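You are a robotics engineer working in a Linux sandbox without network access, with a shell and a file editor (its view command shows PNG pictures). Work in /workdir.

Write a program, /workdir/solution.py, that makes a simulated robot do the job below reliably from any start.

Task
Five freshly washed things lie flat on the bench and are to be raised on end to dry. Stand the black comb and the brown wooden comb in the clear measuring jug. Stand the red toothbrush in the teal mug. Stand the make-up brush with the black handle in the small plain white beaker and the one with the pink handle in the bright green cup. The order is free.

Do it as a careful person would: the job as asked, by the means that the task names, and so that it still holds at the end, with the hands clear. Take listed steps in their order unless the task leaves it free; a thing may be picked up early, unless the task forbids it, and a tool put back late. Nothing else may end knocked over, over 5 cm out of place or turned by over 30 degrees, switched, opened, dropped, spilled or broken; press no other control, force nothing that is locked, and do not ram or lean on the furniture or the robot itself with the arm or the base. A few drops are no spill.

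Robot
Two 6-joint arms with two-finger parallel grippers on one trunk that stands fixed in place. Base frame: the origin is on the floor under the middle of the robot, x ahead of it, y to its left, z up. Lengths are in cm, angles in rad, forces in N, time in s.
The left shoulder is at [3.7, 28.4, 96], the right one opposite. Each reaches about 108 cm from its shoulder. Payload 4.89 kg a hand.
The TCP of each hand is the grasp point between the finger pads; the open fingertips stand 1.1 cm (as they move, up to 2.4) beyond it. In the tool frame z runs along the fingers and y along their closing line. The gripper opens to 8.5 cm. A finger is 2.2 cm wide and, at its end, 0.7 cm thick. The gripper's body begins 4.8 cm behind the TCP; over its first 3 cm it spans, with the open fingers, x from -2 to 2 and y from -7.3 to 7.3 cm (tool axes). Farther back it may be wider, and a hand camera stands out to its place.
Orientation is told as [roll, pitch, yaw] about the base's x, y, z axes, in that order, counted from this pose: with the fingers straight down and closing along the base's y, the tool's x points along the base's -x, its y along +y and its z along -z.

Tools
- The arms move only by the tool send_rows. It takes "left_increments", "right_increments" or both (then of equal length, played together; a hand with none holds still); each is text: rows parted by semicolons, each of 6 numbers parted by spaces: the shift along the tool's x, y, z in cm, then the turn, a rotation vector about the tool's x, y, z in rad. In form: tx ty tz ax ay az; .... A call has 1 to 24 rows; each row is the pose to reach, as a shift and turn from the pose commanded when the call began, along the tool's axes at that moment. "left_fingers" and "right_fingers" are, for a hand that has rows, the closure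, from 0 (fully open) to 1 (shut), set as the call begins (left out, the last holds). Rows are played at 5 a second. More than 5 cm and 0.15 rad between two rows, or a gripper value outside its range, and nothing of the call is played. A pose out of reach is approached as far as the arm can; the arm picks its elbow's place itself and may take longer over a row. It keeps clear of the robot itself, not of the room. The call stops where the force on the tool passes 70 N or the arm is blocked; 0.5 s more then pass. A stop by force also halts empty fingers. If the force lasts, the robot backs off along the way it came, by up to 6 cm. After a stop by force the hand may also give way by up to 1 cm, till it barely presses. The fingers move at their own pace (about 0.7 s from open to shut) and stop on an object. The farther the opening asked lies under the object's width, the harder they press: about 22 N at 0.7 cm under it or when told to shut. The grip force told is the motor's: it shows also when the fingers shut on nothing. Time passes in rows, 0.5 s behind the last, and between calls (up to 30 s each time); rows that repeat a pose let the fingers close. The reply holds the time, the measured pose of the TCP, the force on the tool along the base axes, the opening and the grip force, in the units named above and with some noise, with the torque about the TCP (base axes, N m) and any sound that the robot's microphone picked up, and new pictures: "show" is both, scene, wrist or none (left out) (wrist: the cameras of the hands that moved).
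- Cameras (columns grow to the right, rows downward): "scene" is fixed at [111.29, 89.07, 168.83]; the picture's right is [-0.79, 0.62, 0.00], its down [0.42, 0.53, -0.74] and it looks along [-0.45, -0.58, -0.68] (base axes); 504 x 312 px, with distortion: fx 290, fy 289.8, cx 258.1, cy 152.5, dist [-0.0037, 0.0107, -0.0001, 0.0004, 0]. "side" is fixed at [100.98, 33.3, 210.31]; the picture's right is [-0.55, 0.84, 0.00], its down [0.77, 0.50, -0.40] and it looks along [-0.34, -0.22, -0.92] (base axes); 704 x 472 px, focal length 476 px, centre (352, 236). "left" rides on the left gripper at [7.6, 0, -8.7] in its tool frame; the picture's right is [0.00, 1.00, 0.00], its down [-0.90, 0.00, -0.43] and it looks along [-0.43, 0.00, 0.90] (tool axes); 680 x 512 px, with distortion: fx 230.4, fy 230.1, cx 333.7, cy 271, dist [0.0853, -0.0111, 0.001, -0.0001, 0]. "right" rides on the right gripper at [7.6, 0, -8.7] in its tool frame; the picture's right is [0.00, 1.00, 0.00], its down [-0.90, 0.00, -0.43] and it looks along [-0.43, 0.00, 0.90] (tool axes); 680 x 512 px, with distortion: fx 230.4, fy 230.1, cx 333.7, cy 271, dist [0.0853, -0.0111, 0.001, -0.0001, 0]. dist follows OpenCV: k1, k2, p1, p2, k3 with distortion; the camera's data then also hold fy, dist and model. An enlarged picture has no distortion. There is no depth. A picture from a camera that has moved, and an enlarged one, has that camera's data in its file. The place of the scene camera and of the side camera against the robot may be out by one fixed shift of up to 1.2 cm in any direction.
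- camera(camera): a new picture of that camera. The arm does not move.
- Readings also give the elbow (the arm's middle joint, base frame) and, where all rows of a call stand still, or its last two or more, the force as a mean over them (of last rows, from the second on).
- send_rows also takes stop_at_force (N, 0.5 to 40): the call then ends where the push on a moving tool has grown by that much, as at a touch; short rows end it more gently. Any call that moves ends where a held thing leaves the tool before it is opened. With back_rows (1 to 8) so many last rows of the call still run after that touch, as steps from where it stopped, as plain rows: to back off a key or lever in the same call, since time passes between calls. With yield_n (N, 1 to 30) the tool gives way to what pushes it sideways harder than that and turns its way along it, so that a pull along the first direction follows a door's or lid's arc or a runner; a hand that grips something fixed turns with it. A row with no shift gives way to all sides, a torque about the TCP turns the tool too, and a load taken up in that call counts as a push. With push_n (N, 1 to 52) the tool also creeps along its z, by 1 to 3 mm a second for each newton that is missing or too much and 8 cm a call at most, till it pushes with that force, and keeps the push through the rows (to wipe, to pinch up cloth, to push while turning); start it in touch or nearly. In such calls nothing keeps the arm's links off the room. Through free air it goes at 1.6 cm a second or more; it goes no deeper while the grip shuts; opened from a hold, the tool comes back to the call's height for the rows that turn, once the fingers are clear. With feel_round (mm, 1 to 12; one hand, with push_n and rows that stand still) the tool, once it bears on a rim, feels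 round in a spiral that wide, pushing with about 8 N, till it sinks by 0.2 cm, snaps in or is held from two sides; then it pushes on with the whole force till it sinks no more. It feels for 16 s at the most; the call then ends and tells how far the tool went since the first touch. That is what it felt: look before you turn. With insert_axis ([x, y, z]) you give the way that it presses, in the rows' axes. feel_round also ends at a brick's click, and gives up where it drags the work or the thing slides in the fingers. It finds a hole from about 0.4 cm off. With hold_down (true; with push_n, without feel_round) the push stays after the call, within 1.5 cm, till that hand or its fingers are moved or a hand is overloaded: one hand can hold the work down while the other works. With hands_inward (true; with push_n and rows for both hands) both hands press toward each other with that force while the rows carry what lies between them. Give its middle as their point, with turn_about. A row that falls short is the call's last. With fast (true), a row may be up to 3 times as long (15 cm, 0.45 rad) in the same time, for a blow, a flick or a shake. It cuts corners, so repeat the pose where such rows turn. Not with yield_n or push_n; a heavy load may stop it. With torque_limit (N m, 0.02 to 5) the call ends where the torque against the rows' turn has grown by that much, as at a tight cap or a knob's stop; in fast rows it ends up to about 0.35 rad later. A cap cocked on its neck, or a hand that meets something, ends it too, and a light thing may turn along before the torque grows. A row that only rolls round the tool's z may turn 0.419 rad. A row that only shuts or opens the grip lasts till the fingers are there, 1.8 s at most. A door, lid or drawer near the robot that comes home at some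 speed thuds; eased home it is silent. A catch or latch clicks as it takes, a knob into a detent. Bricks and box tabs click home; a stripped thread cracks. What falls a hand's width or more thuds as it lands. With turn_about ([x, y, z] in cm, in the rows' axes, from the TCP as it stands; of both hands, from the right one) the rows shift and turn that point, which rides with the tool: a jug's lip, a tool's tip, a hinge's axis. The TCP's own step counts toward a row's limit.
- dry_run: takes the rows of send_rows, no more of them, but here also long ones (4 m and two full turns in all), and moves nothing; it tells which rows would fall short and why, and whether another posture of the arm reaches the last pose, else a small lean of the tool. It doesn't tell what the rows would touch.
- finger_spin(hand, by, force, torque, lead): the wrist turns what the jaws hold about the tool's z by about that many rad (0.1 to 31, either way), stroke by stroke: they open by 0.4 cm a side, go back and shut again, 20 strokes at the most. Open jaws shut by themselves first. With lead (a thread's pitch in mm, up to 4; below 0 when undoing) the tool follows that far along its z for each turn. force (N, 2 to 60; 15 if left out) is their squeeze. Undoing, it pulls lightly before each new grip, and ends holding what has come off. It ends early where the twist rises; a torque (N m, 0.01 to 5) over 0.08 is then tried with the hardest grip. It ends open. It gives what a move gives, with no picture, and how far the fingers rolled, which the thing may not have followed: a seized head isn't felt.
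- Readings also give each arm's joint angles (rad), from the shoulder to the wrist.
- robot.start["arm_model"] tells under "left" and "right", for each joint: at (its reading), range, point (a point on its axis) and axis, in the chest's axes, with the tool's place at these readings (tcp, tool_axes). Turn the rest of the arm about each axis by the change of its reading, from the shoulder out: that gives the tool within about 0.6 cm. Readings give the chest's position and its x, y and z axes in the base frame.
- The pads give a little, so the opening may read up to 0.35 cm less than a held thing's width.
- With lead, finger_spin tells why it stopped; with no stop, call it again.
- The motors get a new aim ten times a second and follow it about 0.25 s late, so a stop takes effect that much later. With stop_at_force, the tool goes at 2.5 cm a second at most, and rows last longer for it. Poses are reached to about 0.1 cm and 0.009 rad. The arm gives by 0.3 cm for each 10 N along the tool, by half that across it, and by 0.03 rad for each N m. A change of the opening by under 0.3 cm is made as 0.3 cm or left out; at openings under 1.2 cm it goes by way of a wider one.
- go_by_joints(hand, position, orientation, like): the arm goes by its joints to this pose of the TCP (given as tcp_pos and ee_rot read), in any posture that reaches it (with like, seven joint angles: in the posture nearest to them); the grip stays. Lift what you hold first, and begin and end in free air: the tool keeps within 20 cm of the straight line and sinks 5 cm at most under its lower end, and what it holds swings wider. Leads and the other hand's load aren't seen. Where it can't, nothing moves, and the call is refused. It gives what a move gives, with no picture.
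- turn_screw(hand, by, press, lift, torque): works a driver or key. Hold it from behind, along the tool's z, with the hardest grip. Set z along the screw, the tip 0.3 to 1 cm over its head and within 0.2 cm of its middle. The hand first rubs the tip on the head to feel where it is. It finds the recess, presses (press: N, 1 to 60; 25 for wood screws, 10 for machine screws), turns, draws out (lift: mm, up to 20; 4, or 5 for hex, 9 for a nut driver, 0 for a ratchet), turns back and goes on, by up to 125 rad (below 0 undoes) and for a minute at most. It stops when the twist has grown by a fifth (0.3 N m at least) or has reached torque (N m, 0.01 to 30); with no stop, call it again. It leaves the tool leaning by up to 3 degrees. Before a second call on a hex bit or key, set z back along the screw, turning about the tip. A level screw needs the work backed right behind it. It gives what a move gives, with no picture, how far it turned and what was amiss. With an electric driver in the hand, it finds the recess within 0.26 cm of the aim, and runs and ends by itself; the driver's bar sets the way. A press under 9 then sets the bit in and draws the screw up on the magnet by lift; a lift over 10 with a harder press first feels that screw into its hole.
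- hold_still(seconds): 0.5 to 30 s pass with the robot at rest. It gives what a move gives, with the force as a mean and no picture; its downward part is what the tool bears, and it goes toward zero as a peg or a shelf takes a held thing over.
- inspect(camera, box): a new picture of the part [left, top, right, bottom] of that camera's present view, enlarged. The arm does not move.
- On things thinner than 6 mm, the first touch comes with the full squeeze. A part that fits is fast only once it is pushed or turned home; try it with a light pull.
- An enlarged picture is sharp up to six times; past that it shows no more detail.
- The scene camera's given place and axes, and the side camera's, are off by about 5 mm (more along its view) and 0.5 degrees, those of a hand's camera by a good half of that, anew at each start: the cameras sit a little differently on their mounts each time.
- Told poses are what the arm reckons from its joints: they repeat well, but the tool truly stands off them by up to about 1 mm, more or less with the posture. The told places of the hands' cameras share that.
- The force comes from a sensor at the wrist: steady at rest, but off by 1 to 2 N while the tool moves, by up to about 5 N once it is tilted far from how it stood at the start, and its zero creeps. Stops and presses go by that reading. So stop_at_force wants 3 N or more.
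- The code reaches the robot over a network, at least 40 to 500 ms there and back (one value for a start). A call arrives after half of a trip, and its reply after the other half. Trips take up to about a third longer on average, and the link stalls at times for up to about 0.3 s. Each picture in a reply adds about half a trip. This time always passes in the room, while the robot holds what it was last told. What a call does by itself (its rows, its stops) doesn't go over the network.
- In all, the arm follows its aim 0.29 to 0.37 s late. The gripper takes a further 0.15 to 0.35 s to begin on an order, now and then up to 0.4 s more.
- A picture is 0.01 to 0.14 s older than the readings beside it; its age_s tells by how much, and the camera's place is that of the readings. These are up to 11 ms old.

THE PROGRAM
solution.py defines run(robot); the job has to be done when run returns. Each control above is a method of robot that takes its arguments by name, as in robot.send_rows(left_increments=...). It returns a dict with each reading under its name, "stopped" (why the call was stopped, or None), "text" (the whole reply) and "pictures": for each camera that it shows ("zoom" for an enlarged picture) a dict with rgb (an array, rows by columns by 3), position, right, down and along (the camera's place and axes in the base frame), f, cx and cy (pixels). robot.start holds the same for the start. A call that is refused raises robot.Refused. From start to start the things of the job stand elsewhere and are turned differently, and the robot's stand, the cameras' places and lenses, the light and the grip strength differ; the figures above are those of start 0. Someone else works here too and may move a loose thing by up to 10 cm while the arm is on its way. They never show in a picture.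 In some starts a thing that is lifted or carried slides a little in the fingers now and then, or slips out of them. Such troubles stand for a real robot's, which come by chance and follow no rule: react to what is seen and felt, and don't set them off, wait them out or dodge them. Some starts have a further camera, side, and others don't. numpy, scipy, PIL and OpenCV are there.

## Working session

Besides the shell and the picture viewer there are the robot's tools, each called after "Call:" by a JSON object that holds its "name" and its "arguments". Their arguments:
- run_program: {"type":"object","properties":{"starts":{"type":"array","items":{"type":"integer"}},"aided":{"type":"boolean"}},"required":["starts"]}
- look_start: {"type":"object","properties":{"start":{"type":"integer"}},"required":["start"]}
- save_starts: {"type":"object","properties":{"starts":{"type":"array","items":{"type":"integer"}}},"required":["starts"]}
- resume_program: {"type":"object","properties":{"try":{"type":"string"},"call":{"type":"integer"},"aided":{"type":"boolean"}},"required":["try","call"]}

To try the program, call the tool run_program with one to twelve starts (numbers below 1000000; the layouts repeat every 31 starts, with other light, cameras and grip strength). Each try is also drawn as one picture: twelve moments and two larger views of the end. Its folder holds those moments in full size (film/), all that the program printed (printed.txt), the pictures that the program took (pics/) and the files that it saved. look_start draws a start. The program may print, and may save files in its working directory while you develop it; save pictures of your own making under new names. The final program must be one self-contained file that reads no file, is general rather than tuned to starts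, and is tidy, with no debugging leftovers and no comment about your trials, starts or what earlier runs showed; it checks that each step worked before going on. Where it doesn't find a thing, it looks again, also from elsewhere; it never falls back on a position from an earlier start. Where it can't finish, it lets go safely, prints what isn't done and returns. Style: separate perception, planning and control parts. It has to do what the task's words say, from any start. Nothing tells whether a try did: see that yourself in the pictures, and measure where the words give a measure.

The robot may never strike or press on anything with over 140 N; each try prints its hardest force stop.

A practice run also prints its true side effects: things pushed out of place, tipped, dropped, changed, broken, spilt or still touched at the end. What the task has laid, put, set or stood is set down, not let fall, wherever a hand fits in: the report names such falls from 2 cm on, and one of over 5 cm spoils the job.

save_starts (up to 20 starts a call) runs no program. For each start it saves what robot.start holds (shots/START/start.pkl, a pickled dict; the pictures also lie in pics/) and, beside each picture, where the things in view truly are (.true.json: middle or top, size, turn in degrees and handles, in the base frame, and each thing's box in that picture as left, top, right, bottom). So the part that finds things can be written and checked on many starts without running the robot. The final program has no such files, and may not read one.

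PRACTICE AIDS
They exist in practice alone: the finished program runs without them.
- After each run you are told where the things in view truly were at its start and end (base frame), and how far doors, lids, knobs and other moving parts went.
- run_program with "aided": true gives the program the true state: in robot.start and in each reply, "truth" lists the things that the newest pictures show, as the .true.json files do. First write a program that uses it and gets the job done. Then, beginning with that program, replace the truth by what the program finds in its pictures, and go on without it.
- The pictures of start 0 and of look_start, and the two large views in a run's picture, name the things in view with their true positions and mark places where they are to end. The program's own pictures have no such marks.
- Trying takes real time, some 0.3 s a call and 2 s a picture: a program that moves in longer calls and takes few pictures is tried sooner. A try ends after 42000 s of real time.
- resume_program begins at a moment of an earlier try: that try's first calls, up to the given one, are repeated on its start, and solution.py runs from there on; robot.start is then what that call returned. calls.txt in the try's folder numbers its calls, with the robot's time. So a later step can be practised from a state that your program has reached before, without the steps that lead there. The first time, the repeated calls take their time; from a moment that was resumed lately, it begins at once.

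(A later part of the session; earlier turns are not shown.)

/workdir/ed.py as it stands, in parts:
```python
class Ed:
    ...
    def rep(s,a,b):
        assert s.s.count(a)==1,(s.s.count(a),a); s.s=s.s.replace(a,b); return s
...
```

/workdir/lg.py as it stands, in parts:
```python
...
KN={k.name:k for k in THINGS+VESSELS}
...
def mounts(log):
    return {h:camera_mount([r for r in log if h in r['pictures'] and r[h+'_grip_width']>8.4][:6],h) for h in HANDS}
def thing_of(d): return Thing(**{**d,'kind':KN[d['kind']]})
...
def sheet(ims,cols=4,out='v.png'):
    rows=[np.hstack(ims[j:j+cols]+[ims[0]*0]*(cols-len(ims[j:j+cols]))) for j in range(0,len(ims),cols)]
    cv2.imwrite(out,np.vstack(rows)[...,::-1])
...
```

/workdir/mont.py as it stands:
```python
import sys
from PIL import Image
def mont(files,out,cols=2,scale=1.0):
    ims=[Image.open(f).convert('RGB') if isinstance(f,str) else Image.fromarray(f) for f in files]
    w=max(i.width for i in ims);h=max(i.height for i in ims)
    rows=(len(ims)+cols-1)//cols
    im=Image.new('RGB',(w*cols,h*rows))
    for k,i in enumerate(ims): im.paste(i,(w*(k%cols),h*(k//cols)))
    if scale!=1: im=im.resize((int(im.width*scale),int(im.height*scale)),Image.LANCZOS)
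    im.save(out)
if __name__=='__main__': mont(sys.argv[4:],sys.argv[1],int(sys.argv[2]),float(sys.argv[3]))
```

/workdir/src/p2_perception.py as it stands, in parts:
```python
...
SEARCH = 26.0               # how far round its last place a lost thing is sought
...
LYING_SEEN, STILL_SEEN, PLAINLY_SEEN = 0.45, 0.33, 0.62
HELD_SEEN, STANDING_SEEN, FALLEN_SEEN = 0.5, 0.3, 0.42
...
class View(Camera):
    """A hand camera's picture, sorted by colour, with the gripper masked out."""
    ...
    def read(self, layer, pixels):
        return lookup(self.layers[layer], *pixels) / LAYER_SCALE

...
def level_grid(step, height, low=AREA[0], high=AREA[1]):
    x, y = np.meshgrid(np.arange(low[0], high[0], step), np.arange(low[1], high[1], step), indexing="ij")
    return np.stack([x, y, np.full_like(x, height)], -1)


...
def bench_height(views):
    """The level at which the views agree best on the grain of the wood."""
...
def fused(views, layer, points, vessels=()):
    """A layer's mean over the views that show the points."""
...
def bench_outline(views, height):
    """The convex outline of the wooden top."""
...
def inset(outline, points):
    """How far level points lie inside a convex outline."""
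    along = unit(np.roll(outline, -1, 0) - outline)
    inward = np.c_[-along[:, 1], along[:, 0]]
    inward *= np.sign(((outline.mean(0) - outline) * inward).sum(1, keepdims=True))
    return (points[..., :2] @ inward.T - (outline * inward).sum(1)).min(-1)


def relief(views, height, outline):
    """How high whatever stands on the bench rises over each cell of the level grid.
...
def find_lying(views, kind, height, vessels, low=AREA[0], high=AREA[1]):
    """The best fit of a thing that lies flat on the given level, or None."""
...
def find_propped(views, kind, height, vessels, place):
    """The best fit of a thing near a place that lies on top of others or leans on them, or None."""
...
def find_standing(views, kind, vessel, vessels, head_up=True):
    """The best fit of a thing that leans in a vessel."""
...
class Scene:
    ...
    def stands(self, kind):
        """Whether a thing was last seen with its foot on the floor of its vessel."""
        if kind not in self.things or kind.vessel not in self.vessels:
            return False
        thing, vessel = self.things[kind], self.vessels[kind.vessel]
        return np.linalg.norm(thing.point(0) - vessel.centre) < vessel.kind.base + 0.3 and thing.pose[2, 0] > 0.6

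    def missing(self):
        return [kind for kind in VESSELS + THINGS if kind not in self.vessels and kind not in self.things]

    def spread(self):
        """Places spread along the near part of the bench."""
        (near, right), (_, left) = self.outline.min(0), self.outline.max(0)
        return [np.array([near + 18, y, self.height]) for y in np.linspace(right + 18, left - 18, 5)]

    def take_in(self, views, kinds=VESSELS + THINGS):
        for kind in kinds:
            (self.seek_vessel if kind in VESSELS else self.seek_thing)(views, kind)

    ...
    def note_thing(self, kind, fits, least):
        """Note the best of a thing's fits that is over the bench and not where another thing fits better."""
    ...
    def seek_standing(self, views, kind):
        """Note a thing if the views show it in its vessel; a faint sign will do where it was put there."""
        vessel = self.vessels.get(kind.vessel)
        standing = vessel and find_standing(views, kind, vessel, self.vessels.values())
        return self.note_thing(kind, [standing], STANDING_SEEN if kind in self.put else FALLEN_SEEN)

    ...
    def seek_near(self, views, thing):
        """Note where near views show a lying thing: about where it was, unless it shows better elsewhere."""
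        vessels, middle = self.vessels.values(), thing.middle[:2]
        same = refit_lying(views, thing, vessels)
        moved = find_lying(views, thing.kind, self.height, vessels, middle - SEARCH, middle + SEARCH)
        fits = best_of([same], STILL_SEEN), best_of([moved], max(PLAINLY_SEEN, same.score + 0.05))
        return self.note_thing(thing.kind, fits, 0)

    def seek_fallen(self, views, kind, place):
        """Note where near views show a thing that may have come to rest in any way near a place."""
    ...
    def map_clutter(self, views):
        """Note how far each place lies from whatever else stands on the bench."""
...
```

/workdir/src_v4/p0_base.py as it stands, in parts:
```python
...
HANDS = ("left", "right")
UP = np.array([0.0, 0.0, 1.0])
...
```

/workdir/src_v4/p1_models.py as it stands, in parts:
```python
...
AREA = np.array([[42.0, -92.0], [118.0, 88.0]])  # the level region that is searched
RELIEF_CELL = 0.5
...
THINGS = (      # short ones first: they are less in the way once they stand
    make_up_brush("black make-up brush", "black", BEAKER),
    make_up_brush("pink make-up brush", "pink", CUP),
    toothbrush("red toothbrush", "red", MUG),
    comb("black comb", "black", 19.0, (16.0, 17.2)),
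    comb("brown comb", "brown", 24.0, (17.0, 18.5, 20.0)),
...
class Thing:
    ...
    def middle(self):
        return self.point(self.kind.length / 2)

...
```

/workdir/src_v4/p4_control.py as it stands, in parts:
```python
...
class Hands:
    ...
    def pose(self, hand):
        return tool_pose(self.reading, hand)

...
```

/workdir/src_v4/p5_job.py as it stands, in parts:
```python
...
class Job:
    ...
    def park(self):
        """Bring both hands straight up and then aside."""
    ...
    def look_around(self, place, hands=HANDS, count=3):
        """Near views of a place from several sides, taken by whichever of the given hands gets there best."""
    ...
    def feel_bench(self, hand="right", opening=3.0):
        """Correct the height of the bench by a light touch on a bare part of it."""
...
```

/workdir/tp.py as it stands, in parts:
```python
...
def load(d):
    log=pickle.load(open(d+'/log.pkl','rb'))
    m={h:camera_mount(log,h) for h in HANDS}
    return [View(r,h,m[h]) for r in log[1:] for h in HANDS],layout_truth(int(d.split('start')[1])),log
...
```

View /workdir/runs/030_start96/film.png

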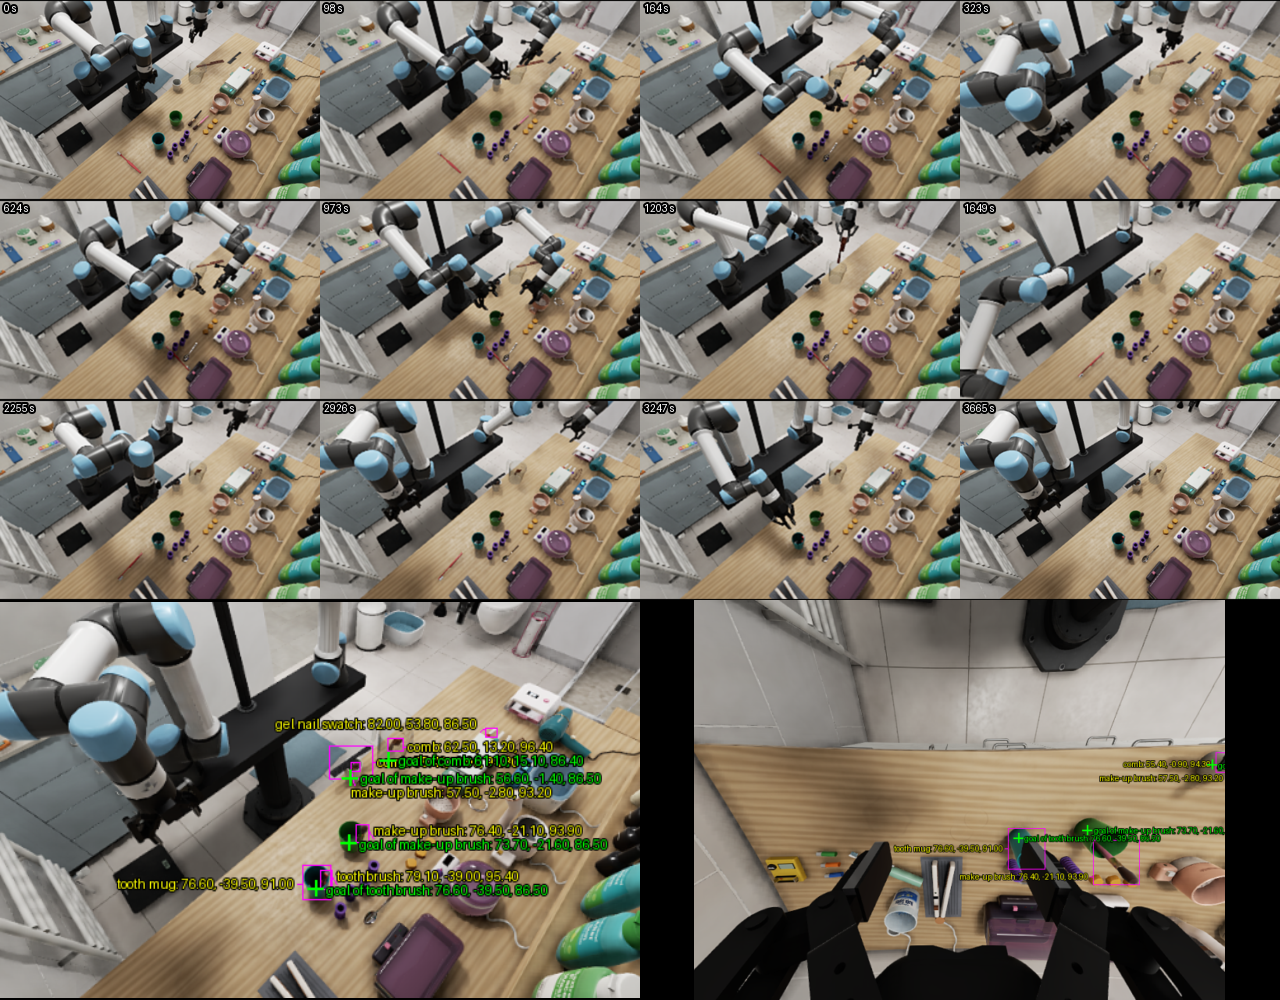

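```bash
cd /workdir; cat > t64.py <<'E'
exec(open('/workdir/lg.py').read())
log=pickle.load(open('runs/030_start96/log2.pkl','rb'))
last=None
for i,r in enumerate(log):
    for x in r.get('truth',[]):
        if 'toothbrush' in x['name'] and ('power' in x['name'] or 'electric' in x['name']) and 'button' not in x['name']:
            c=np.round(x.get('centre',x.get('top')),0).tolist()
            if c!=last: print(i,round(r['time']),x['name'],c,x.get('tilt'),x.get('size')); last=c
for i,r in enumerate(log):
    p=r['right_tcp_pos']
    if p[1]<-66 and p[0]>75: print(i,round(r['time']),np.round(p,0),np.round(r['right_ee_rot'],1),r['right_ft_force'],(r['stopped'] or '')[:20],[t for t,n in r.get('notes',[])])
E
python3 t64.py | head -90
```

```text
2 5 electric toothbrush [89.0, -78.0, 94.0] 0 [3.0, 3.0, 15.0]
189 552 electric toothbrush [89.0, -75.0, 88.0] 92 [3.0, 3.0, 15.0]
188 549 [ 89. -76. 104.] [ 0.7  0.  -1.3] [2.2, 1.3, -1.4]  []
189 552 [ 83. -84.  99.] [ 0.2  0.9 -2.2] [1.9, 1.4, -1.0]  []
190 553 [ 83. -84.  99.] [ 0.2  0.9 -2.2] [1.7, 1.5, -1.0]  ['look']
197 584 [ 77. -70. 106.] [-0.3 -0.6 -1.6] [-0.6, -2.0, 0.1]  []
198 585 [ 77. -70. 106.] [-0.3 -0.6 -1.6] [-0.7, -1.7, 0.3]  ['look']
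199 587 [ 77. -70. 112.] [-0.3 -0.6 -1.6] [-0.2, -1.8, -0.1]  []
269 800 [ 89. -76. 104.] [ 0.7  0.  -1.3] [1.8, 1.6, -0.8]  []
270 803 [ 83. -84.  99.] [ 0.2  0.9 -2.2] [1.7, 1.5, -0.9]  []
271 804 [ 83. -84.  99.] [ 0.2  0.9 -2.2] [1.5, 1.5, -1.1]  ['look']
278 835 [ 76. -70. 106.] [-0.3 -0.6 -1.6] [-0.7, -1.8, 0.7]  []
279 836 [ 76. -70. 106.] [-0.3 -0.6 -1.6] [-0.9, -1.8, 0.9]  ['look']
280 838 [ 77. -70. 112.] [-0.3 -0.6 -1.6] [-0.3, -2.0, 0.6]  []
343 1034 [ 89. -76. 104.] [ 0.7  0.  -1.3] [1.6, 1.7, -0.6]  []
344 1037 [ 83. -84.  99.] [ 0.2  0.9 -2.2] [1.8, 1.7, -0.8]  []
345 1038 [ 83. -84.  99.] [ 0.2  0.9 -2.2] [1.7, 1.5, -0.8]  ['look']
352 1069 [ 77. -70. 106.] [-0.3 -0.6 -1.6] [-0.2, -1.8, 0.9]  []
353 1070 [ 77. -70. 106.] [-0.3 -0.6 -1.6] [-0.3, -1.9, 1.1]  ['look']
354 1072 [ 77. -70. 112.] [-0.3 -0.6 -1.6] [-0.4, -1.7, 0.5]  []
440 1313 [ 86. -73. 110.] [ 0.6 -0.  -1.3] [1.7, 1.4, -0.5]  []
441 1316 [ 80. -82. 112.] [ 0.2  0.6 -2.2] [1.9, 1.1, -0.4]  []
442 1317 [ 80. -82. 112.] [ 0.2  0.6 -2.2] [1.8, 1.2, -0.4]  ['look']
458 1370 [ 89. -76. 104.] [ 0.7  0.  -1.3] [2.3, 2.2, -0.5]  []
459 1373 [ 83. -84.  99.] [ 0.2  0.9 -2.2] [2.3, 2.1, -0.8]  []
460 1374 [ 83. -84.  99.] [ 0.2  0.9 -2.2] [2.3, 2.0, -1.0]  ['look']
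467 1406 [ 77. -70. 106.] [-0.3 -0.6 -1.6] [-0.4, -1.0, 0.7]  []
468 1406 [ 77. -70. 106.] [-0.3 -0.6 -1.6] [-0.2, -0.9, 0.6]  ['look']
469 1408 [ 77. -70. 112.] [-0.3 -0.6 -1.6] [0.5, -1.2, 0.1]  []
541 1615 [ 86. -73. 110.] [ 0.6 -0.  -1.3] [1.6, 1.8, -0.7]  []
542 1618 [ 80. -82. 111.] [ 0.2  0.6 -2.2] [1.5, 1.9, -0.8]  []
543 1619 [ 80. -82. 111.] [ 0.2  0.6 -2.2] [1.7, 1.9, -0.8]  ['look']
550 1645 [ 89. -75. 104.] [ 0.7  0.  -1.3] [1.8, 2.2, -1.1]  []
551 1649 [ 83. -84.  99.] [ 0.2  0.9 -2.2] [1.9, 2.4, -1.2]  []
552 1650 [ 83. -84.  99.] [ 0.2  0.9 -2.2] [1.8, 2.4, -1.6]  ['look']
559 1683 [ 77. -70. 106.] [-0.3 -0.6 -1.6] [-0.4, -0.6, 0.6]  []
560 1684 [ 77. -70. 106.] [-0.3 -0.6 -1.6] [-0.5, -0.5, 0.6]  ['look']
561 1686 [ 77. -70. 112.] [-0.3 -0.6 -1.6] [-0.3, -0.7, 0.2]  []
592 1782 [ 93. -67.  97.] [ 0.  -0.3 -0. ] [0.6, 1.0, 0.0]  []
593 1783 [ 93. -67.  97.] [ 0.  -0.3 -0. ] [0.6, 0.9, -0.1]  ['look']
594 1786 [ 92. -66. 112.] [-0.  -0.3 -0. ] [0.5, 0.7, -0.6]  []
610 1836 [ 86. -73. 110.] [ 0.6 -0.  -1.3] [1.2, 2.5, -0.7]  []
611 1839 [ 80. -82. 111.] [ 0.2  0.6 -2.2] [1.4, 1.4, -0.9]  []
612 1840 [ 80. -82. 111.] [ 0.2  0.6 -2.2] [1.3, 2.0, -0.6]  ['look']
619 1866 [ 89. -76. 104.] [ 0.7  0.  -1.3] [1.5, 2.4, -0.8]  []
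620 1869 [ 83. -84.  99.] [ 0.2  0.9 -2.2] [1.8, 2.9, -1.6]  []
621 1870 [ 83. -84.  99.] [ 0.2  0.9 -2.2] [1.8, 2.9, -1.1]  ['look']
628 1902 [ 76. -70. 106.] [-0.3 -0.6 -1.6] [-0.7, -0.7, 0.6]  []
629 1903 [ 76. -70. 106.] [-0.3 -0.6 -1.6] [-1.0, -0.4, 1.0]  ['look']
630 1905 [ 76. -70. 112.] [-0.3 -0.6 -1.6] [-0.1, -0.7, 0.7]  []
673 2037 [ 86. -73. 110.] [ 0.6 -0.  -1.3] [1.3, 2.3, -0.3]  []
674 2040 [ 80. -82. 112.] [ 0.2  0.6 -2.2] [1.3, 2.2, -0.5]  []
675 2041 [ 80. -82. 112.] [ 0.2  0.6 -2.2] [1.2, 2.5, -0.3]  ['look']
682 2066 [ 89. -76. 103.] [ 0.7  0.  -1.3] [1.7, 2.8, -0.5]  []
683 2070 [ 83. -84.  99.] [ 0.2  0.9 -2.2] [1.7, 2.8, -0.8]  []
684 2071 [ 83. -84.  99.] [ 0.2  0.9 -2.2] [1.9, 3.1, -0.8]  ['look']
691 2102 [ 77. -70. 106.] [-0.3 -0.6 -1.6] [-0.5, -0.7, 0.9]  []
692 2103 [ 77. -70. 106.] [-0.3 -0.6 -1.6] [-0.3, -0.5, 0.9]  ['look']
693 2104 [ 77. -70. 112.] [-0.3 -0.6 -1.6] [-0.5, -0.2, 0.4]  []
757 2290 [ 86. -73. 110.] [ 0.6  0.  -1.3] [1.2, 2.4, -0.5]  []
758 2294 [ 80. -82. 111.] [ 0.2  0.6 -2.2] [1.1, 2.4, -0.8]  []
759 2294 [ 80. -82. 111.] [ 0.2  0.6 -2.2] [1.3, 2.5, -0.7]  ['look']
776 2345 [ 89. -76. 104.] [ 0.7  0.  -1.3] [1.2, 3.2, -0.9]  []
777 2348 [ 83. -84.  99.] [ 0.2  0.9 -2.2] [1.4, 3.0, -1.4]  []
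778 2349 [ 83. -84.  99.] [ 0.2  0.9 -2.2] [1.7, 2.9, -1.5]  ['look']
785 2381 [ 77. -70. 106.] [-0.3 -0.6 -1.6] [-1.0, -0.9, 1.0]  []
786 2382 [ 77. -70. 106.] [-0.3 -0.6 -1.6] [-0.9, -0.7, 0.9]  ['look']
787 2384 [ 77. -70. 112.] [-0.3 -0.6 -1.6] [-0.7, -0.6, 0.7]  []
851 2570 [ 86. -73. 110.] [ 0.6 -0.  -1.3] [1.5, 1.8, -0.4]  []
852 2574 [ 80. -82. 111.] [ 0.2  0.6 -2.2] [0.9, 1.8, -0.6]  []
853 2574 [ 80. -82. 111.] [ 0.2  0.6 -2.2] [1.1, 1.6, -0.6]  ['look']
869 2624 [ 89. -76. 104.] [ 0.7  0.  -1.3] [1.4, 2.3, -0.7]  []
870 2628 [ 83. -84.  99.] [ 0.2  0.9 -2.2] [1.7, 2.2, -1.4]  []
871 2628 [ 83. -84.  99.] [ 0.2  0.9 -2.2] [1.6, 2.2, -1.3]  ['look']
878 2660 [ 77. -70. 106.] [-0.3 -0.6 -1.6] [-1.0, -0.8, 0.8]  []
879 2660 [ 77. -70. 106.] [-0.3 -0.6 -1.6] [-0.9, -0.8, 0.9]  ['look']
880 2662 [ 77. -70. 112.] [-0.3 -0.6 -1.6] [-0.3, -0.4, 0.5]  []
923 2794 [ 86. -73. 110.] [ 0.6 -0.  -1.3] [1.3, 1.9, -0.3]  []
924 2798 [ 80. -82. 111.] [ 0.2  0.6 -2.2] [0.9, 1.7, -0.5]  []
925 2799 [ 80. -82. 111.] [ 0.2  0.6 -2.2] [0.8, 1.6, -0.4]  ['look']
932 2824 [ 89. -76. 104.] [ 0.7  0.  -1.3] [1.3, 1.8, -0.1]  []
933 2828 [ 83. -84.  99.] [ 0.2  0.9 -2.2] [1.0, 2.1, -0.6]  []
934 2828 [ 83. -84.  99.] [ 0.2  0.9 -2.2] [1.4, 2.2, -0.3]  ['look']
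941 2860 [ 77. -70. 106.] [-0.3 -0.6 -1.6] [-1.2, -1.0, 1.2]  []
942 2861 [ 77. -70. 106.] [-0.3 -0.6 -1.6] [-1.1, -1.1, 1.2]  ['look']
943 2862 [ 77. -70. 112.] [-0.3 -0.6 -1.6] [-0.8, -1.1, 0.6]  []
986 2996 [ 86. -73. 110.] [ 0.6 -0.  -1.3] [0.9, 1.8, -0.5]  []
987 2999 [ 80. -82. 111.] [ 0.2  0.6 -2.2] [0.5, 1.5, -0.8]  []
988 3000 [ 80. -82. 111.] [ 0.2  0.6 -2.2] [0.6, 1.7, -1.1]  ['look']
1004 3050 [ 88. -75. 104.] [ 0.7  0.  -1.3] [1.0, 2.1, -1.1]  []
```

```bash
cd /workdir; ls -d runs/*/log2.pkl | tr '\n' ' ' | sed 's/runs\///g; s/\/log2.pkl//g'; echo; df -h . | tail -1; cat > t65.py <<'E'
exec(open('/workdir/lg.py').read())
import os
os.makedirs('relief',exist_ok=True)
for d in sys.argv[1:]:
    log=pickle.load(open(d+'/log2.pkl','rb'))[:12]
    for r in log:
        for p in r['pictures'].values(): p['rgb']=cv2.imdecode(p['rgb'],cv2.IMREAD_COLOR)
    m=mounts(log); sw=[i for i,r in enumerate(log) if len(r['pictures'])==2 and i][:5]
    views=[View(log[j],h,m[h]) for j in sw for h in HANDS]
    height=bench_height(views); sc=Scene(height,bench_outline(views,height)); sc.take_in(views)
    raw=relief(views,height,sc.outline); sc.map_clutter(views)
    tr={}
    for r in log:
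        for x in r.get('truth',[]):
            if 'size' in x: tr[(x['name'],tuple(np.round(x['centre'])))]=x
    ortho=np.dstack([fused(views,l,level_grid(0.5,height)) for l in('wood',)])
    tops=((sc.room<=0)*np.arange(0.5,36.1,0.5)[:sc.room.shape[2]]).max(2)
    pickle.dump(dict(raw=raw,tops=tops,truth=list(tr.values()),outline=sc.outline,height=height,wood=ortho[...,0],
       vessels={k.name:dict(v.__dict__,kind=k.name) for k,v in sc.vessels.items()},things={k.name:dict(v.__dict__,kind=k.name) for k,v in sc.things.items()}),open('relief/'+d.split('/')[-1]+'.pkl','wb'))
    g=level_grid(0.5,height)
    for x in tr.values():
        if x['centre'][2]+x['size'][2]/2>97 and x['centre'][0]<112 and 'jug' not in x['name']:
            near=np.hypot(g[...,0]-x['centre'][0],g[...,1]-x['centre'][1])<max(x['size'][:2])/2+1
            print(d[5:],x['name'],x['centre'],x['size'],'true %.0f raw %.0f map %.0f'%(x['centre'][2]+x['size'][2]/2-86,raw[near].max(initial=0),tops[near].max(initial=0)),'inset %.1f'%inset(sc.outline,np.array(x['centre'])))
E
time python3 t65.py runs/030_start96 runs/030_start94 runs/030_start99 runs/030_start210
```

```text
006_start0 007_start0 008_start1 008_start2 008_start3 008_start4 008_start5 008_start6 009_start0 009_start1 010_start21 010_start5 010_start6 010_start9 011_start16 011_start20 011_start22 012_start64 012_start65 012_start66 012_start69 012_start70 012_start72 012_start73 012_start74 015_start73 015_start75 015_start76 015_start77 015_start79 015_start80 015_start81 015_start86 015_start87 016_start62 016_start63 016_start85 016_start88 016_start89 016_start90 016_start91 016_start92 017_start100 017_start93 017_start94 017_start95 017_start96 017_start97 017_start98 017_start99 018_start101 018_start102 018_start103 018_start104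 018_start105 018_start106 018_start107 018_start108 018_start97 021_start109 021_start113 021_start114 021_start115 021_start119 021_start133 021_start137 021_start138 021_start97 024_start1006 024_start164 024_start168 024_start173 024_start179 024_start181 024_start182 026_start1012 027_start1012 027_start195 027_start199 027_start200 027_start210 027_start212 029_start1018 030_start210 030_start94 030_start96 030_start98 030_start99 
/dev/vda        252G   12G   70G  15% /Traceback (most recent call last):
  File "/workdir/t65.py", line 15, in <module>
    if 'size' in x: tr[(x['name'],tuple(np.round(x['centre'])))]=x
                                                 ~^^^^^^^^^^
KeyError: 'centre'

real	0m11.171s
user	0m11.487s
sys	0m0.463s
```

```bash
cd /workdir; sed -i "s/if 'size' in x: tr/if 'size' in x and 'centre' in x: tr/" t65.py; time python3 t65.py runs/030_start96 runs/030_start94 runs/030_start99 runs/030_start210
```

```text
030_start96 electric toothbrush [89.0, -78.0, 93.5] [3.0, 3.0, 15.0] true 15 raw 7 map 5 inset 14.0
030_start94 toothbrush head [98.8, -78.0, 104.9] [1.5, 1.8, 7.8] true 23 raw 8 map 6 inset 12.4
030_start99 toothbrush head [93.8, -73.0, 104.9] [1.5, 1.8, 7.8] true 23 raw 13 map 12 inset 18.3
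030_start210 toothbrush head [98.8, -78.0, 104.9] [1.5, 1.8, 7.8] true 23 raw 9 map 6 inset 12.4
real	0m42.943s
user	0m44.334s
sys	0m1.229s
```

```bash
cd /workdir; python3 - <<'E'
import glob
by={}
for d in sorted(glob.glob('runs/0*/log2.pkl')):
    if d[5:8] in('006','007','008','009','010','011','029'): continue
    d=d[:-9]; by[int(d.split('start')[1])%31]=d
print(len(by),sorted(set(range(31))-set(by)))
ds=[by[k] for k in sorted(by)]
open('a.txt','w').write(' '.join(ds[::2])); open('b.txt','w').write(' '.join(ds[1::2]))
E
(OMP_NUM_THREADS=1 python3 t65.py $(cat a.txt) > o1.txt 2>&1 &  OMP_NUM_THREADS=1 python3 t65.py $(cat b.txt) > o2.txt 2>&1; wait); cat o1.txt o2.txt | cut -c1-150
```

```text
31 []
017_start93 toothbrush head [93.8, -73.0, 104.9] [1.5, 1.8, 7.8] true 23 raw 14 map 11 inset 18.0
017_start95 toothbrush head [93.8, -78.0, 104.9] [1.5, 1.8, 7.8] true 23 raw 14 map 8 inset 13.3
021_start97 toothbrush head [93.8, -73.0, 104.9] [1.5, 1.8, 7.8] true 23 raw 12 map 12 inset 17.7
021_start97 electric toothbrush [94.0, -73.0, 93.5] [3.0, 3.0, 15.0] true 15 raw 12 map 12 inset 17.5
030_start99 toothbrush head [93.8, -73.0, 104.9] [1.5, 1.8, 7.8] true 23 raw 13 map 12 inset 18.3
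018_start101 toothbrush head [93.8, -73.0, 104.9] [1.5, 1.8, 7.8] true 23 raw 12 map 6 inset 17.8
018_start103 toothbrush head [88.8, -73.0, 104.9] [1.5, 1.8, 7.8] true 23 raw 9 map 6 inset 18.0
018_start103 electric toothbrush [89.0, -73.0, 93.5] [3.0, 3.0, 15.0] true 15 raw 9 map 6 inset 17.8
018_start105 toothbrush head [88.8, -83.0, 104.9] [1.5, 1.8, 7.8] true 23 raw 0 map 0 inset 9.0
027_start200 toothbrush head [98.8, -73.0, 104.9] [1.5, 1.8, 7.8] true 23 raw 11 map 11 inset 16.2
024_start173 toothbrush head [88.8, -78.0, 104.9] [1.5, 1.8, 7.8] true 23 raw 5 map 4 inset 14.0
027_start1012 electric toothbrush [89.0, -78.0, 93.5] [3.0, 3.0, 15.0] true 15 raw 4 map 2 inset 14.0
021_start115 toothbrush head [98.8, -73.0, 104.9] [1.5, 1.8, 7.8] true 23 raw 7 map 6 inset 14.7
021_start115 electric toothbrush [99.0, -73.0, 93.5] [3.0, 3.0, 15.0] true 15 raw 7 map 6 inset 14.5
030_start210 toothbrush head [98.8, -78.0, 104.9] [1.5, 1.8, 7.8] true 23 raw 9 map 6 inset 12.4
027_start212 toothbrush head [98.8, -78.0, 104.9] [1.5, 1.8, 7.8] true 23 raw 8 map 6 inset 12.1
016_start90 toothbrush head [98.8, -78.0, 104.9] [1.5, 1.8, 7.8] true 23 raw 8 map 6 inset 12.1
016_start92 toothbrush head [93.8, -83.0, 104.9] [1.5, 1.8, 7.8] true 23 raw 0 map 0 inset 9.0
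030_start94 toothbrush head [98.8, -78.0, 104.9] [1.5, 1.8, 7.8] true 23 raw 8 map 6 inset 12.4
030_start96 electric toothbrush [89.0, -78.0, 93.5] [3.0, 3.0, 15.0] true 15 raw 7 map 5 inset 14.0
030_start98 toothbrush head [93.8, -83.0, 104.9] [1.5, 1.8, 7.8] true 23 raw 0 map 0 inset 9.0
017_start100 toothbrush head [88.8, -73.0, 104.9] [1.5, 1.8, 7.8] true 23 raw 6 map 6 inset 17.7
017_start100 electric toothbrush [89.0, -73.0, 93.5] [3.0, 3.0, 15.0] true 15 raw 9 map 6 inset 17.5
027_start195 toothbrush head [98.8, -78.0, 104.9] [1.5, 1.8, 7.8] true 23 raw 6 map 5 inset 11.4
018_start104 toothbrush head [88.8, -78.0, 104.9] [1.5, 1.8, 7.8] true 23 raw 6 map 5 inset 14.0
018_start104 electric toothbrush [89.0, -78.0, 93.5] [3.0, 3.0, 15.0] true 15 raw 6 map 5 inset 14.0
027_start199 toothbrush head [98.8, -83.0, 104.9] [1.5, 1.8, 7.8] true 23 raw 0 map 0 inset 9.0
018_start108 toothbrush head [88.8, -78.0, 104.9] [1.5, 1.8, 7.8] true 23 raw 8 map 5 inset 14.0
015_start79 toothbrush head [93.8, -78.0, 104.9] [1.5, 1.8, 7.8] true 23 raw 8 map 4 inset 13.1
015_start81 toothbrush head [88.8, -78.0, 104.9] [1.5, 1.8, 7.8] true 23 raw 6 map 3 inset 14.0
021_start114 toothbrush head [88.8, -78.0, 104.9] [1.5, 1.8, 7.8] true 23 raw 6 map 5 inset 14.0
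016_start85 toothbrush head [93.8, -83.0, 104.9] [1.5, 1.8, 7.8] true 23 raw 0 map 0 inset 9.0
015_start87 toothbrush head [98.8, -73.0, 104.9] [1.5, 1.8, 7.8] true 23 raw 0 map 0 inset 13.2
024_start182 toothbrush head [93.8, -78.0, 104.9] [1.5, 1.8, 7.8] true 23 raw 12 map 5 inset 13.3
```

```bash
cd /workdir; cat > t66.py <<'E'
exec(open('/workdir/lg.py').read())
ims=[]
for f in sys.argv[1:]:
    D=pickle.load(open(f,'rb')); g=level_grid(0.5,D['height'])
    im=cv2.applyColorMap(np.clip(D['tops']*10,0,255).astype(np.uint8),cv2.COLORMAP_JET)[...,::-1].copy()
    im[D['tops']<=0]=(D['wood'][D['tops']<=0,None]*[90,70,40]).astype(np.uint8)
    im=cv2.resize(im,None,fx=2,fy=2,interpolation=cv2.INTER_NEAREST)
    P=lambda p:(int((p[1]-AREA[0][1])*4),int((p[0]-AREA[0][0])*4))
    cv2.polylines(im,[np.array([P(p) for p in D['outline']])],True,(255,255,255))
    for x in D['truth']:
        if 'toothbrush head' in x['name'] or 'electric' in x['name']: cv2.circle(im,P(x['centre']),9,(255,0,255),1)
    for v in D['vessels'].values(): cv2.circle(im,P(v['centre']),int(KN[v['kind']].rim*4),(255,255,255),1)
    for t in D['things'].values(): a,b=thing_of(t).ends; cv2.line(im,P(a),P(b),(255,255,255),2)
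    ims.append(im)
sheet(ims,2)
E
python3 t66.py relief/030_start96.pkl relief/018_start105.pkl relief/015_start87.pkl relief/030_start94.pkl relief/016_start92.pkl relief/030_start99.pkl
```

```text
(no output)
```

View /workdir/v.png

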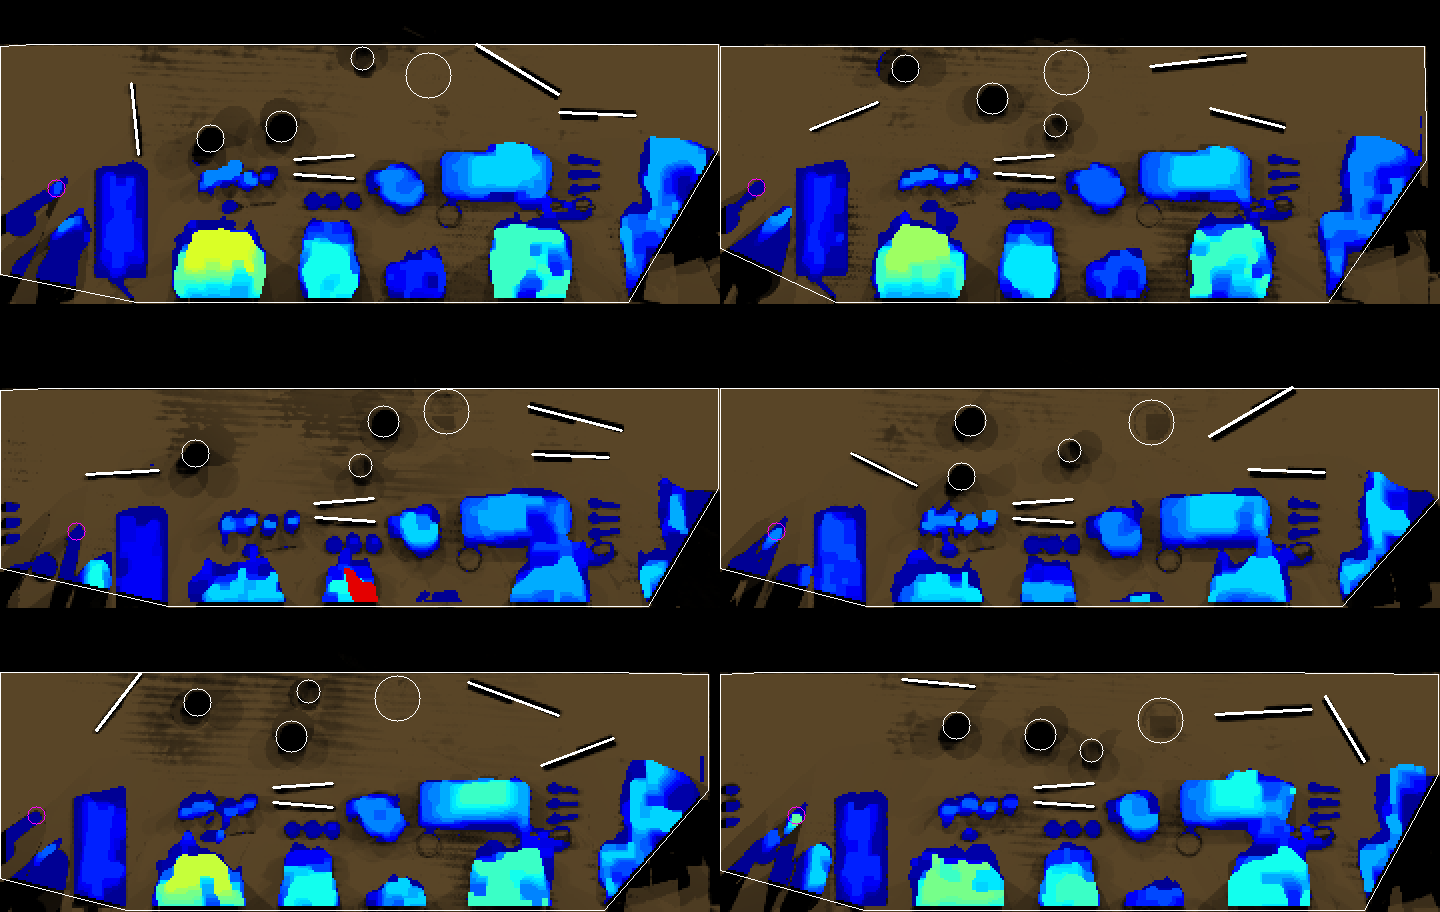

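```bash
cd /workdir; python3 - <<'E'
s=open('t65.py').read()
s=s.replace("import os\n","""import os,inspect
src=open('/workdir/src/p2_perception.py').read(); a=src.index('def relief('); b=src.index('def distance_field')
exec(src[a:b].replace('def relief(','def relief2(').replace("    misfit = np.where(rises <=","    global HULL,SOLID; SOLID=np.array(solid); HULL=((solid & grounded) * rises).max(0)\\n    misfit = np.where(rises <="))
""").replace("raw=relief(","raw=relief2(").replace("dict(raw=raw,","dict(hull=HULL,solid=SOLID,raw=raw,").replace("'true %.0f raw","'hull %.0f'%HULL[near].max(),'true %.0f raw")
open('t65.py','w').write(s)
E
(OMP_NUM_THREADS=1 python3 t65.py $(cat a.txt) > o1.txt 2>&1 &  OMP_NUM_THREADS=1 python3 t65.py $(cat b.txt) > o2.txt 2>&1; wait); cat o1.txt o2.txt | awk '{print $1,$(NF-8),$(NF-4)}' | tr '\n' ';'
sed "s/D\['tops'\]/D['hull']/g" t66.py > t67.py; python3 t67.py relief/030_start96.pkl relief/018_start105.pkl relief/015_start87.pkl relief/030_start94.pkl relief/016_start92.pkl relief/030_start99.pkl
```

```text
017_start93 16 14;017_start95 21 14;021_start97 13 12;021_start97 13 12;030_start99 16 13;018_start101 14 12;018_start103 24 9;018_start103 24 9;018_start105 0 0;027_start200 12 11;024_start173 9 5;027_start1012 6 4;021_start115 9 7;021_start115 9 7;030_start210 10 9;027_start212 11 8;016_start90 11 8;016_start92 0 0;030_start94 10 8;030_start96 10 7;030_start98 0 0;017_start100 24 6;017_start100 24 9;027_start195 8 6;018_start104 10 6;018_start104 11 6;027_start199 0 0;018_start108 14 8;015_start79 18 8;015_start81 9 6;021_start114 6 6;016_start85 0 0;015_start87 4 0;024_start182 19 12;
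```

View /workdir/v.png

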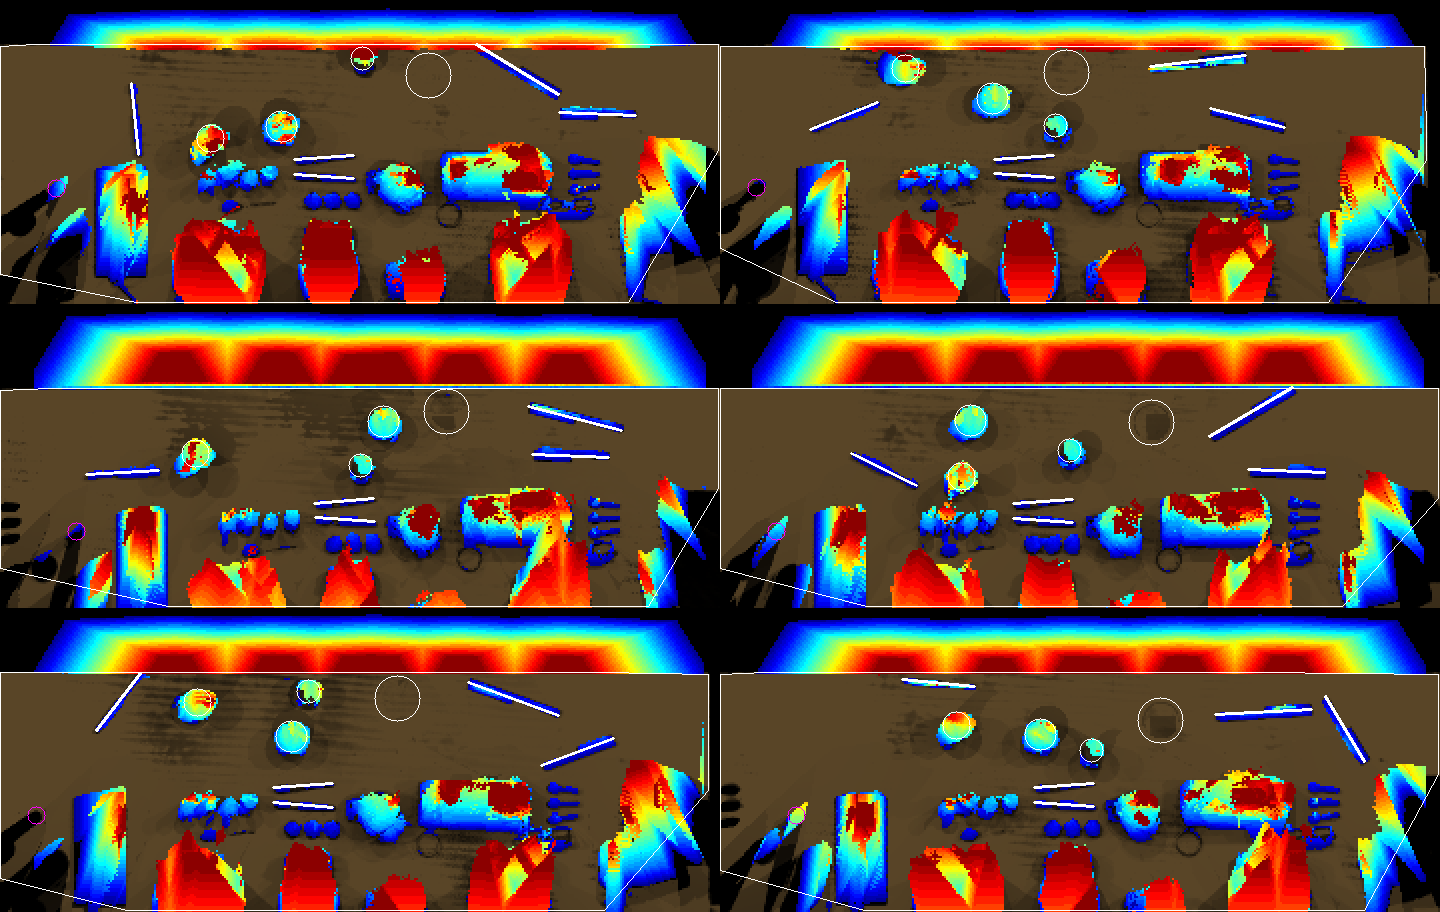

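```bash
cd /workdir; cp -r src src_v4b; cat ed.py; cat > e17.py <<'E'
from ed import Ed
with Ed('p1_models') as e:
    e.rep("RELIEF_CELL = 0.5\n","RELIEF_CELL = 0.5\nTALLEST = 26.0              # nothing within reach is taken to rise higher over the bench\n")
with Ed('p2_perception') as e:
    e.rep('''    the top is where the views agree best on its colour.
    """
    ground, rises = level_grid(RELIEF_CELL, height), np.arange(0.5, 26, 0.75)[:, None, None]
    solid, misfit = [], []
''','''    the top is where the views agree best on its colour. What is slender and rises
    out of view is taken to be tall.
    """
    ground, rises = level_grid(RELIEF_CELL, height), np.arange(0.5, TALLEST, 0.75)[:, None, None]
    solid, misfit, unseen = [], [], []
''')
    e.rep('''        solid.append((wood < 1.5) & (wood <= 0.4 * count) & (count > 1))
''','''        solid.append((wood < 1.5) & (wood <= 0.4 * count) & (count > 1))
        unseen.append((count < 2) & (wood < 0.5))
''')
    e.rep('''    flat = RELIEF_CELL * (fused(views, "wood", ground) < 0.25)
    return np.maximum(ndimage.median_filter(tops, 3), flat) * (inset(outline, ground) > 1)
''','''    margin = inset(outline, ground)
    covered = (fused(views, "wood", ground) < 0.25) & (margin > 1)
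    tops = np.maximum(ndimage.median_filter(tops, 3), RELIEF_CELL * covered) * (margin > 1)
    broad = ndimage.binary_dilation(ndimage.binary_opening(covered, disc(3.2)), disc(2.0))
    slender = ndimage.binary_opening(covered & ~broad & (margin > 3), disc(0.75))
    return np.where(slender & np.any(unseen, 0), TALLEST, tops)
''')
    e.rep('''def relief(views''','''def disc(radius):
    """The cells of the relief that lie within a radius of one of them."""
    steps = RELIEF_CELL * np.arange(-int(radius / RELIEF_CELL), int(radius / RELIEF_CELL) + 1)
    return np.hypot(steps, steps[:, None]) <= radius


def relief(views''')
    e.rep('''    put: set = field(default_factory=set)       # things that were last let go in their vessels
''','''    put: set = field(default_factory=set)       # things that were last left in their vessels
    places: dict = field(default_factory=dict)  # where each thing was last held or plainly seen
''')
    e.rep('''        if thing:
            self.things[kind] = thing
        return thing
''','''        if thing:
            self.things[kind] = thing
            if thing.score > PLAINLY_SEEN or kind not in self.places:
                self.places[kind] = thing.middle
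        return thing
''')
    a=e.s.index('    def seek_standing(self'); b=e.s.index('    def seek_near(self')
    e.s=e.s[:a]+'''    def seek_standing(self, views, kind):
        """Note a thing that was left in its vessel if the views show it there; a faint sign will do."""
        vessel = self.vessels.get(kind.vessel)
        standing = kind in self.put and vessel and find_standing(views, kind, vessel, self.vessels.values())
        return self.note_thing(kind, [standing], STANDING_SEEN)

    def seek_thing(self, views, kind):
        """Note where the views show a thing: in its vessel or flat on the bench.

        The clutter holds look-alikes, so a thing whose place was known has to show plainly.
        """
        self.things.pop(kind, None)
        if not self.seek_standing(views, kind):
            lying = find_lying(views, kind, self.height, self.vessels.values())
            self.note_thing(kind, [lying], PLAINLY_SEEN if kind in self.places else LYING_SEEN)

'''+e.s[b:]
    a=e.s.index('    def seek_fallen(self'); b=e.s.index('    def map_clutter(self')
    e.s=e.s[:a]+'''    def seek_fallen(self, views, kind, place):
        """Note where near views show a thing that may have come to rest in any way near a place."""
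        vessels, standing = self.vessels.values(), self.seek_standing(views, kind)
        least = standing.score + 0.15 if standing else 0
        flat = find_lying(views, kind, self.height, vessels, place[:2] - SEARCH, place[:2] + SEARCH)
        if not self.note_thing(kind, [flat], max(least, PLAINLY_SEEN)):
            fits = [find_standing(views, kind, vessel, vessels, head_up) for head_up in (True, False)
                    for vessel in vessels if np.linalg.norm(vessel.centre - place) < vessel.kind.rim + kind.length]
            propped = find_propped(views, kind, self.height, vessels, place)
            self.note_thing(kind, [flat, propped, *fits], max(least, FALLEN_SEEN))
        if self.stands(kind):
            self.put.add(kind)

'''+e.s[b:]
with Ed('p5_job') as e:
    e.rep("        self.places = {}        # over which each thing was last known to be\n","")
    e.rep("        self.tries = dict.fromkeys(THINGS, 0)\n","        self.tries = Counter()  # to stand each thing\n        self.searches = Counter()   # of the whole bench, for each thing or vessel\n")
    e.rep("MOST_LOOKS = 4              # for each approach\n","MOST_LOOKS = 4              # for each approach\nMOST_SEARCHES = 2           # for each thing or vessel\n")
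    e.rep("            self.places[load.kind] = Thing(","            self.scene.places[load.kind] = Thing(")
    e.rep("        self.places[thing.kind] = seen.middle\n","")
    e.rep("load.kind, self.places[load.kind])","load.kind, self.scene.places[load.kind])")
    a=e.s.index('        for kind in THINGS:\n            thing = scene.things.get'); b=e.s.index('    def feel_bench(')
    e.s=e.s[:a]+'''        if scene.missing():
            self.search(views)
            scene.map_clutter(views)

    def search(self, views):
        """Look from nearer for what is missing: round the place where it last was, then all over the bench."""
        scene = self.scene
        for kind in scene.missing():
            if kind in scene.places:
                place = scene.places[kind] * [1, 1, 0] + scene.height * UP
                scene.seek_fallen(self.look_around(place + 3 * UP) or views, kind, place)
                print('  fallen', kind.name, kind in scene.things and (round(scene.things[kind].score, 2), scene.things[kind].middle.round(1), scene.things[kind].pose[:3, 0].round(2)))  #DEV
                self.park()
        if any(self.searches[kind] < MOST_SEARCHES for kind in scene.missing()):
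            self.searches.update(scene.missing())
            for place in scene.spread():
                views = views + self.look_around(place, count=2)
                self.park()
            scene.take_in(views, scene.missing())

'''+e.s[b:]
    e.rep('''"""Find all vessels and things anew; what does not show clearly is looked for from nearer."""''','''"""Find all vessels and things anew."""''')
with Ed('p0_base') as e:
    e.rep("from contextlib","from collections import Counter\nfrom contextlib")
E
python3 e17.py; grep -n "places" src/*.py | cut -c1-160
sed -i 's/^exec(src\[a:b\].*$//; s/relief2(/relief(/; s/hull=HULL,solid=SOLID,//; s/.hull %.0f.%HULL\[near\].max(),//' t65.py
(OMP_NUM_THREADS=1 python3 t65.py $(cat a.txt) > o1.txt 2>&1 &  OMP_NUM_THREADS=1 python3 t65.py $(cat b.txt) > o2.txt 2>&1; wait); cat o1.txt o2.txt | awk '{print $1,$(NF-4),$(NF-2)}' | tr '\n' ';'
python3 t66.py relief/030_start96.pkl relief/018_start105.pkl relief/015_start87.pkl relief/030_start94.pkl relief/016_start92.pkl relief/030_start99.pkl
```

```text
class Ed:
    def __init__(s,p): s.p=f'/workdir/src/{p}.py'; s.s=open(s.p).read()
    def rep(s,a,b):
        assert s.s.count(a)==1,(s.s.count(a),a); s.s=s.s.replace(a,b); return s
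    def between(s,a,b,new):
        i=s.s.index(a); j=s.s.index(b,i) if b else len(s.s); s.s=s.s[:i]+new+s.s[j:]; return s
    def __enter__(s): return s
    def __exit__(s,t,*a):
        if t is None: open(s.p,'w').write(s.s)
src/p0_base.py:7:Lengths are in cm and angles in rad; places are in the base frame.
src/p1_models.py:44:    grips: tuple        # x of the places where it is pinched to be stood up
src/p2_perception.py:666:    places: dict = field(default_factory=dict)  # where each thing was last held or plainly seen
src/p2_perception.py:715:            if thing.score > PLAINLY_SEEN or kind not in self.places:
src/p2_perception.py:716:                self.places[kind] = thing.middle
src/p2_perception.py:733:            self.note_thing(kind, [lying], PLAINLY_SEEN if kind in self.places else LYING_SEEN)
src/p3_planning.py:361:    places = level_grid(3.0, scene.height + fingertip(opening)).reshape(-1, 3)
src/p3_planning.py:362:    poses = frame(places[inset(scene.outline, places) > 5], TOOL_DOWN)
src/p5_job.py:37:        self.strayed = set()    # vessels that were noticed away from their places
src/p5_job.py:98:            self.scene.places[load.kind] = Thing(load.kind, self.hands.pose(load.hand) @ load.hold).middle
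src/p5_job.py:171:            if kind in scene.places:
src/p5_job.py:172:                place = scene.places[kind] * [1, 1, 0] + scene.height * UP
src/p5_job.py:377:        goals = lying_goals(obstacles, self.arms, load.kind, self.scene.places[load.kind])
017_start93 26 30;017_start95 26 30;021_start97 26 30;021_start97 26 30;030_start99 26 30;018_start101 26 30;018_start103 26 30;018_start103 26 30;018_start105 26 30;027_start200 26 30;024_start173 26 30;027_start1012 26 30;021_start115 26 30;021_start115 26 30;030_start210 26 30;027_start212 26 30;016_start90 26 30;016_start92 26 30;030_start94 26 30;030_start96 26 30;030_start98 26 30;017_start100 26 30;017_start100 26 30;027_start195 26 30;018_start104 26 30;018_start104 26 30;027_start199 26 30;018_start108 26 30;015_start79 26 30;015_start81 26 30;021_start114 26 30;016_start85 26 30;015_start87 26 30;024_start182 26 30;
```

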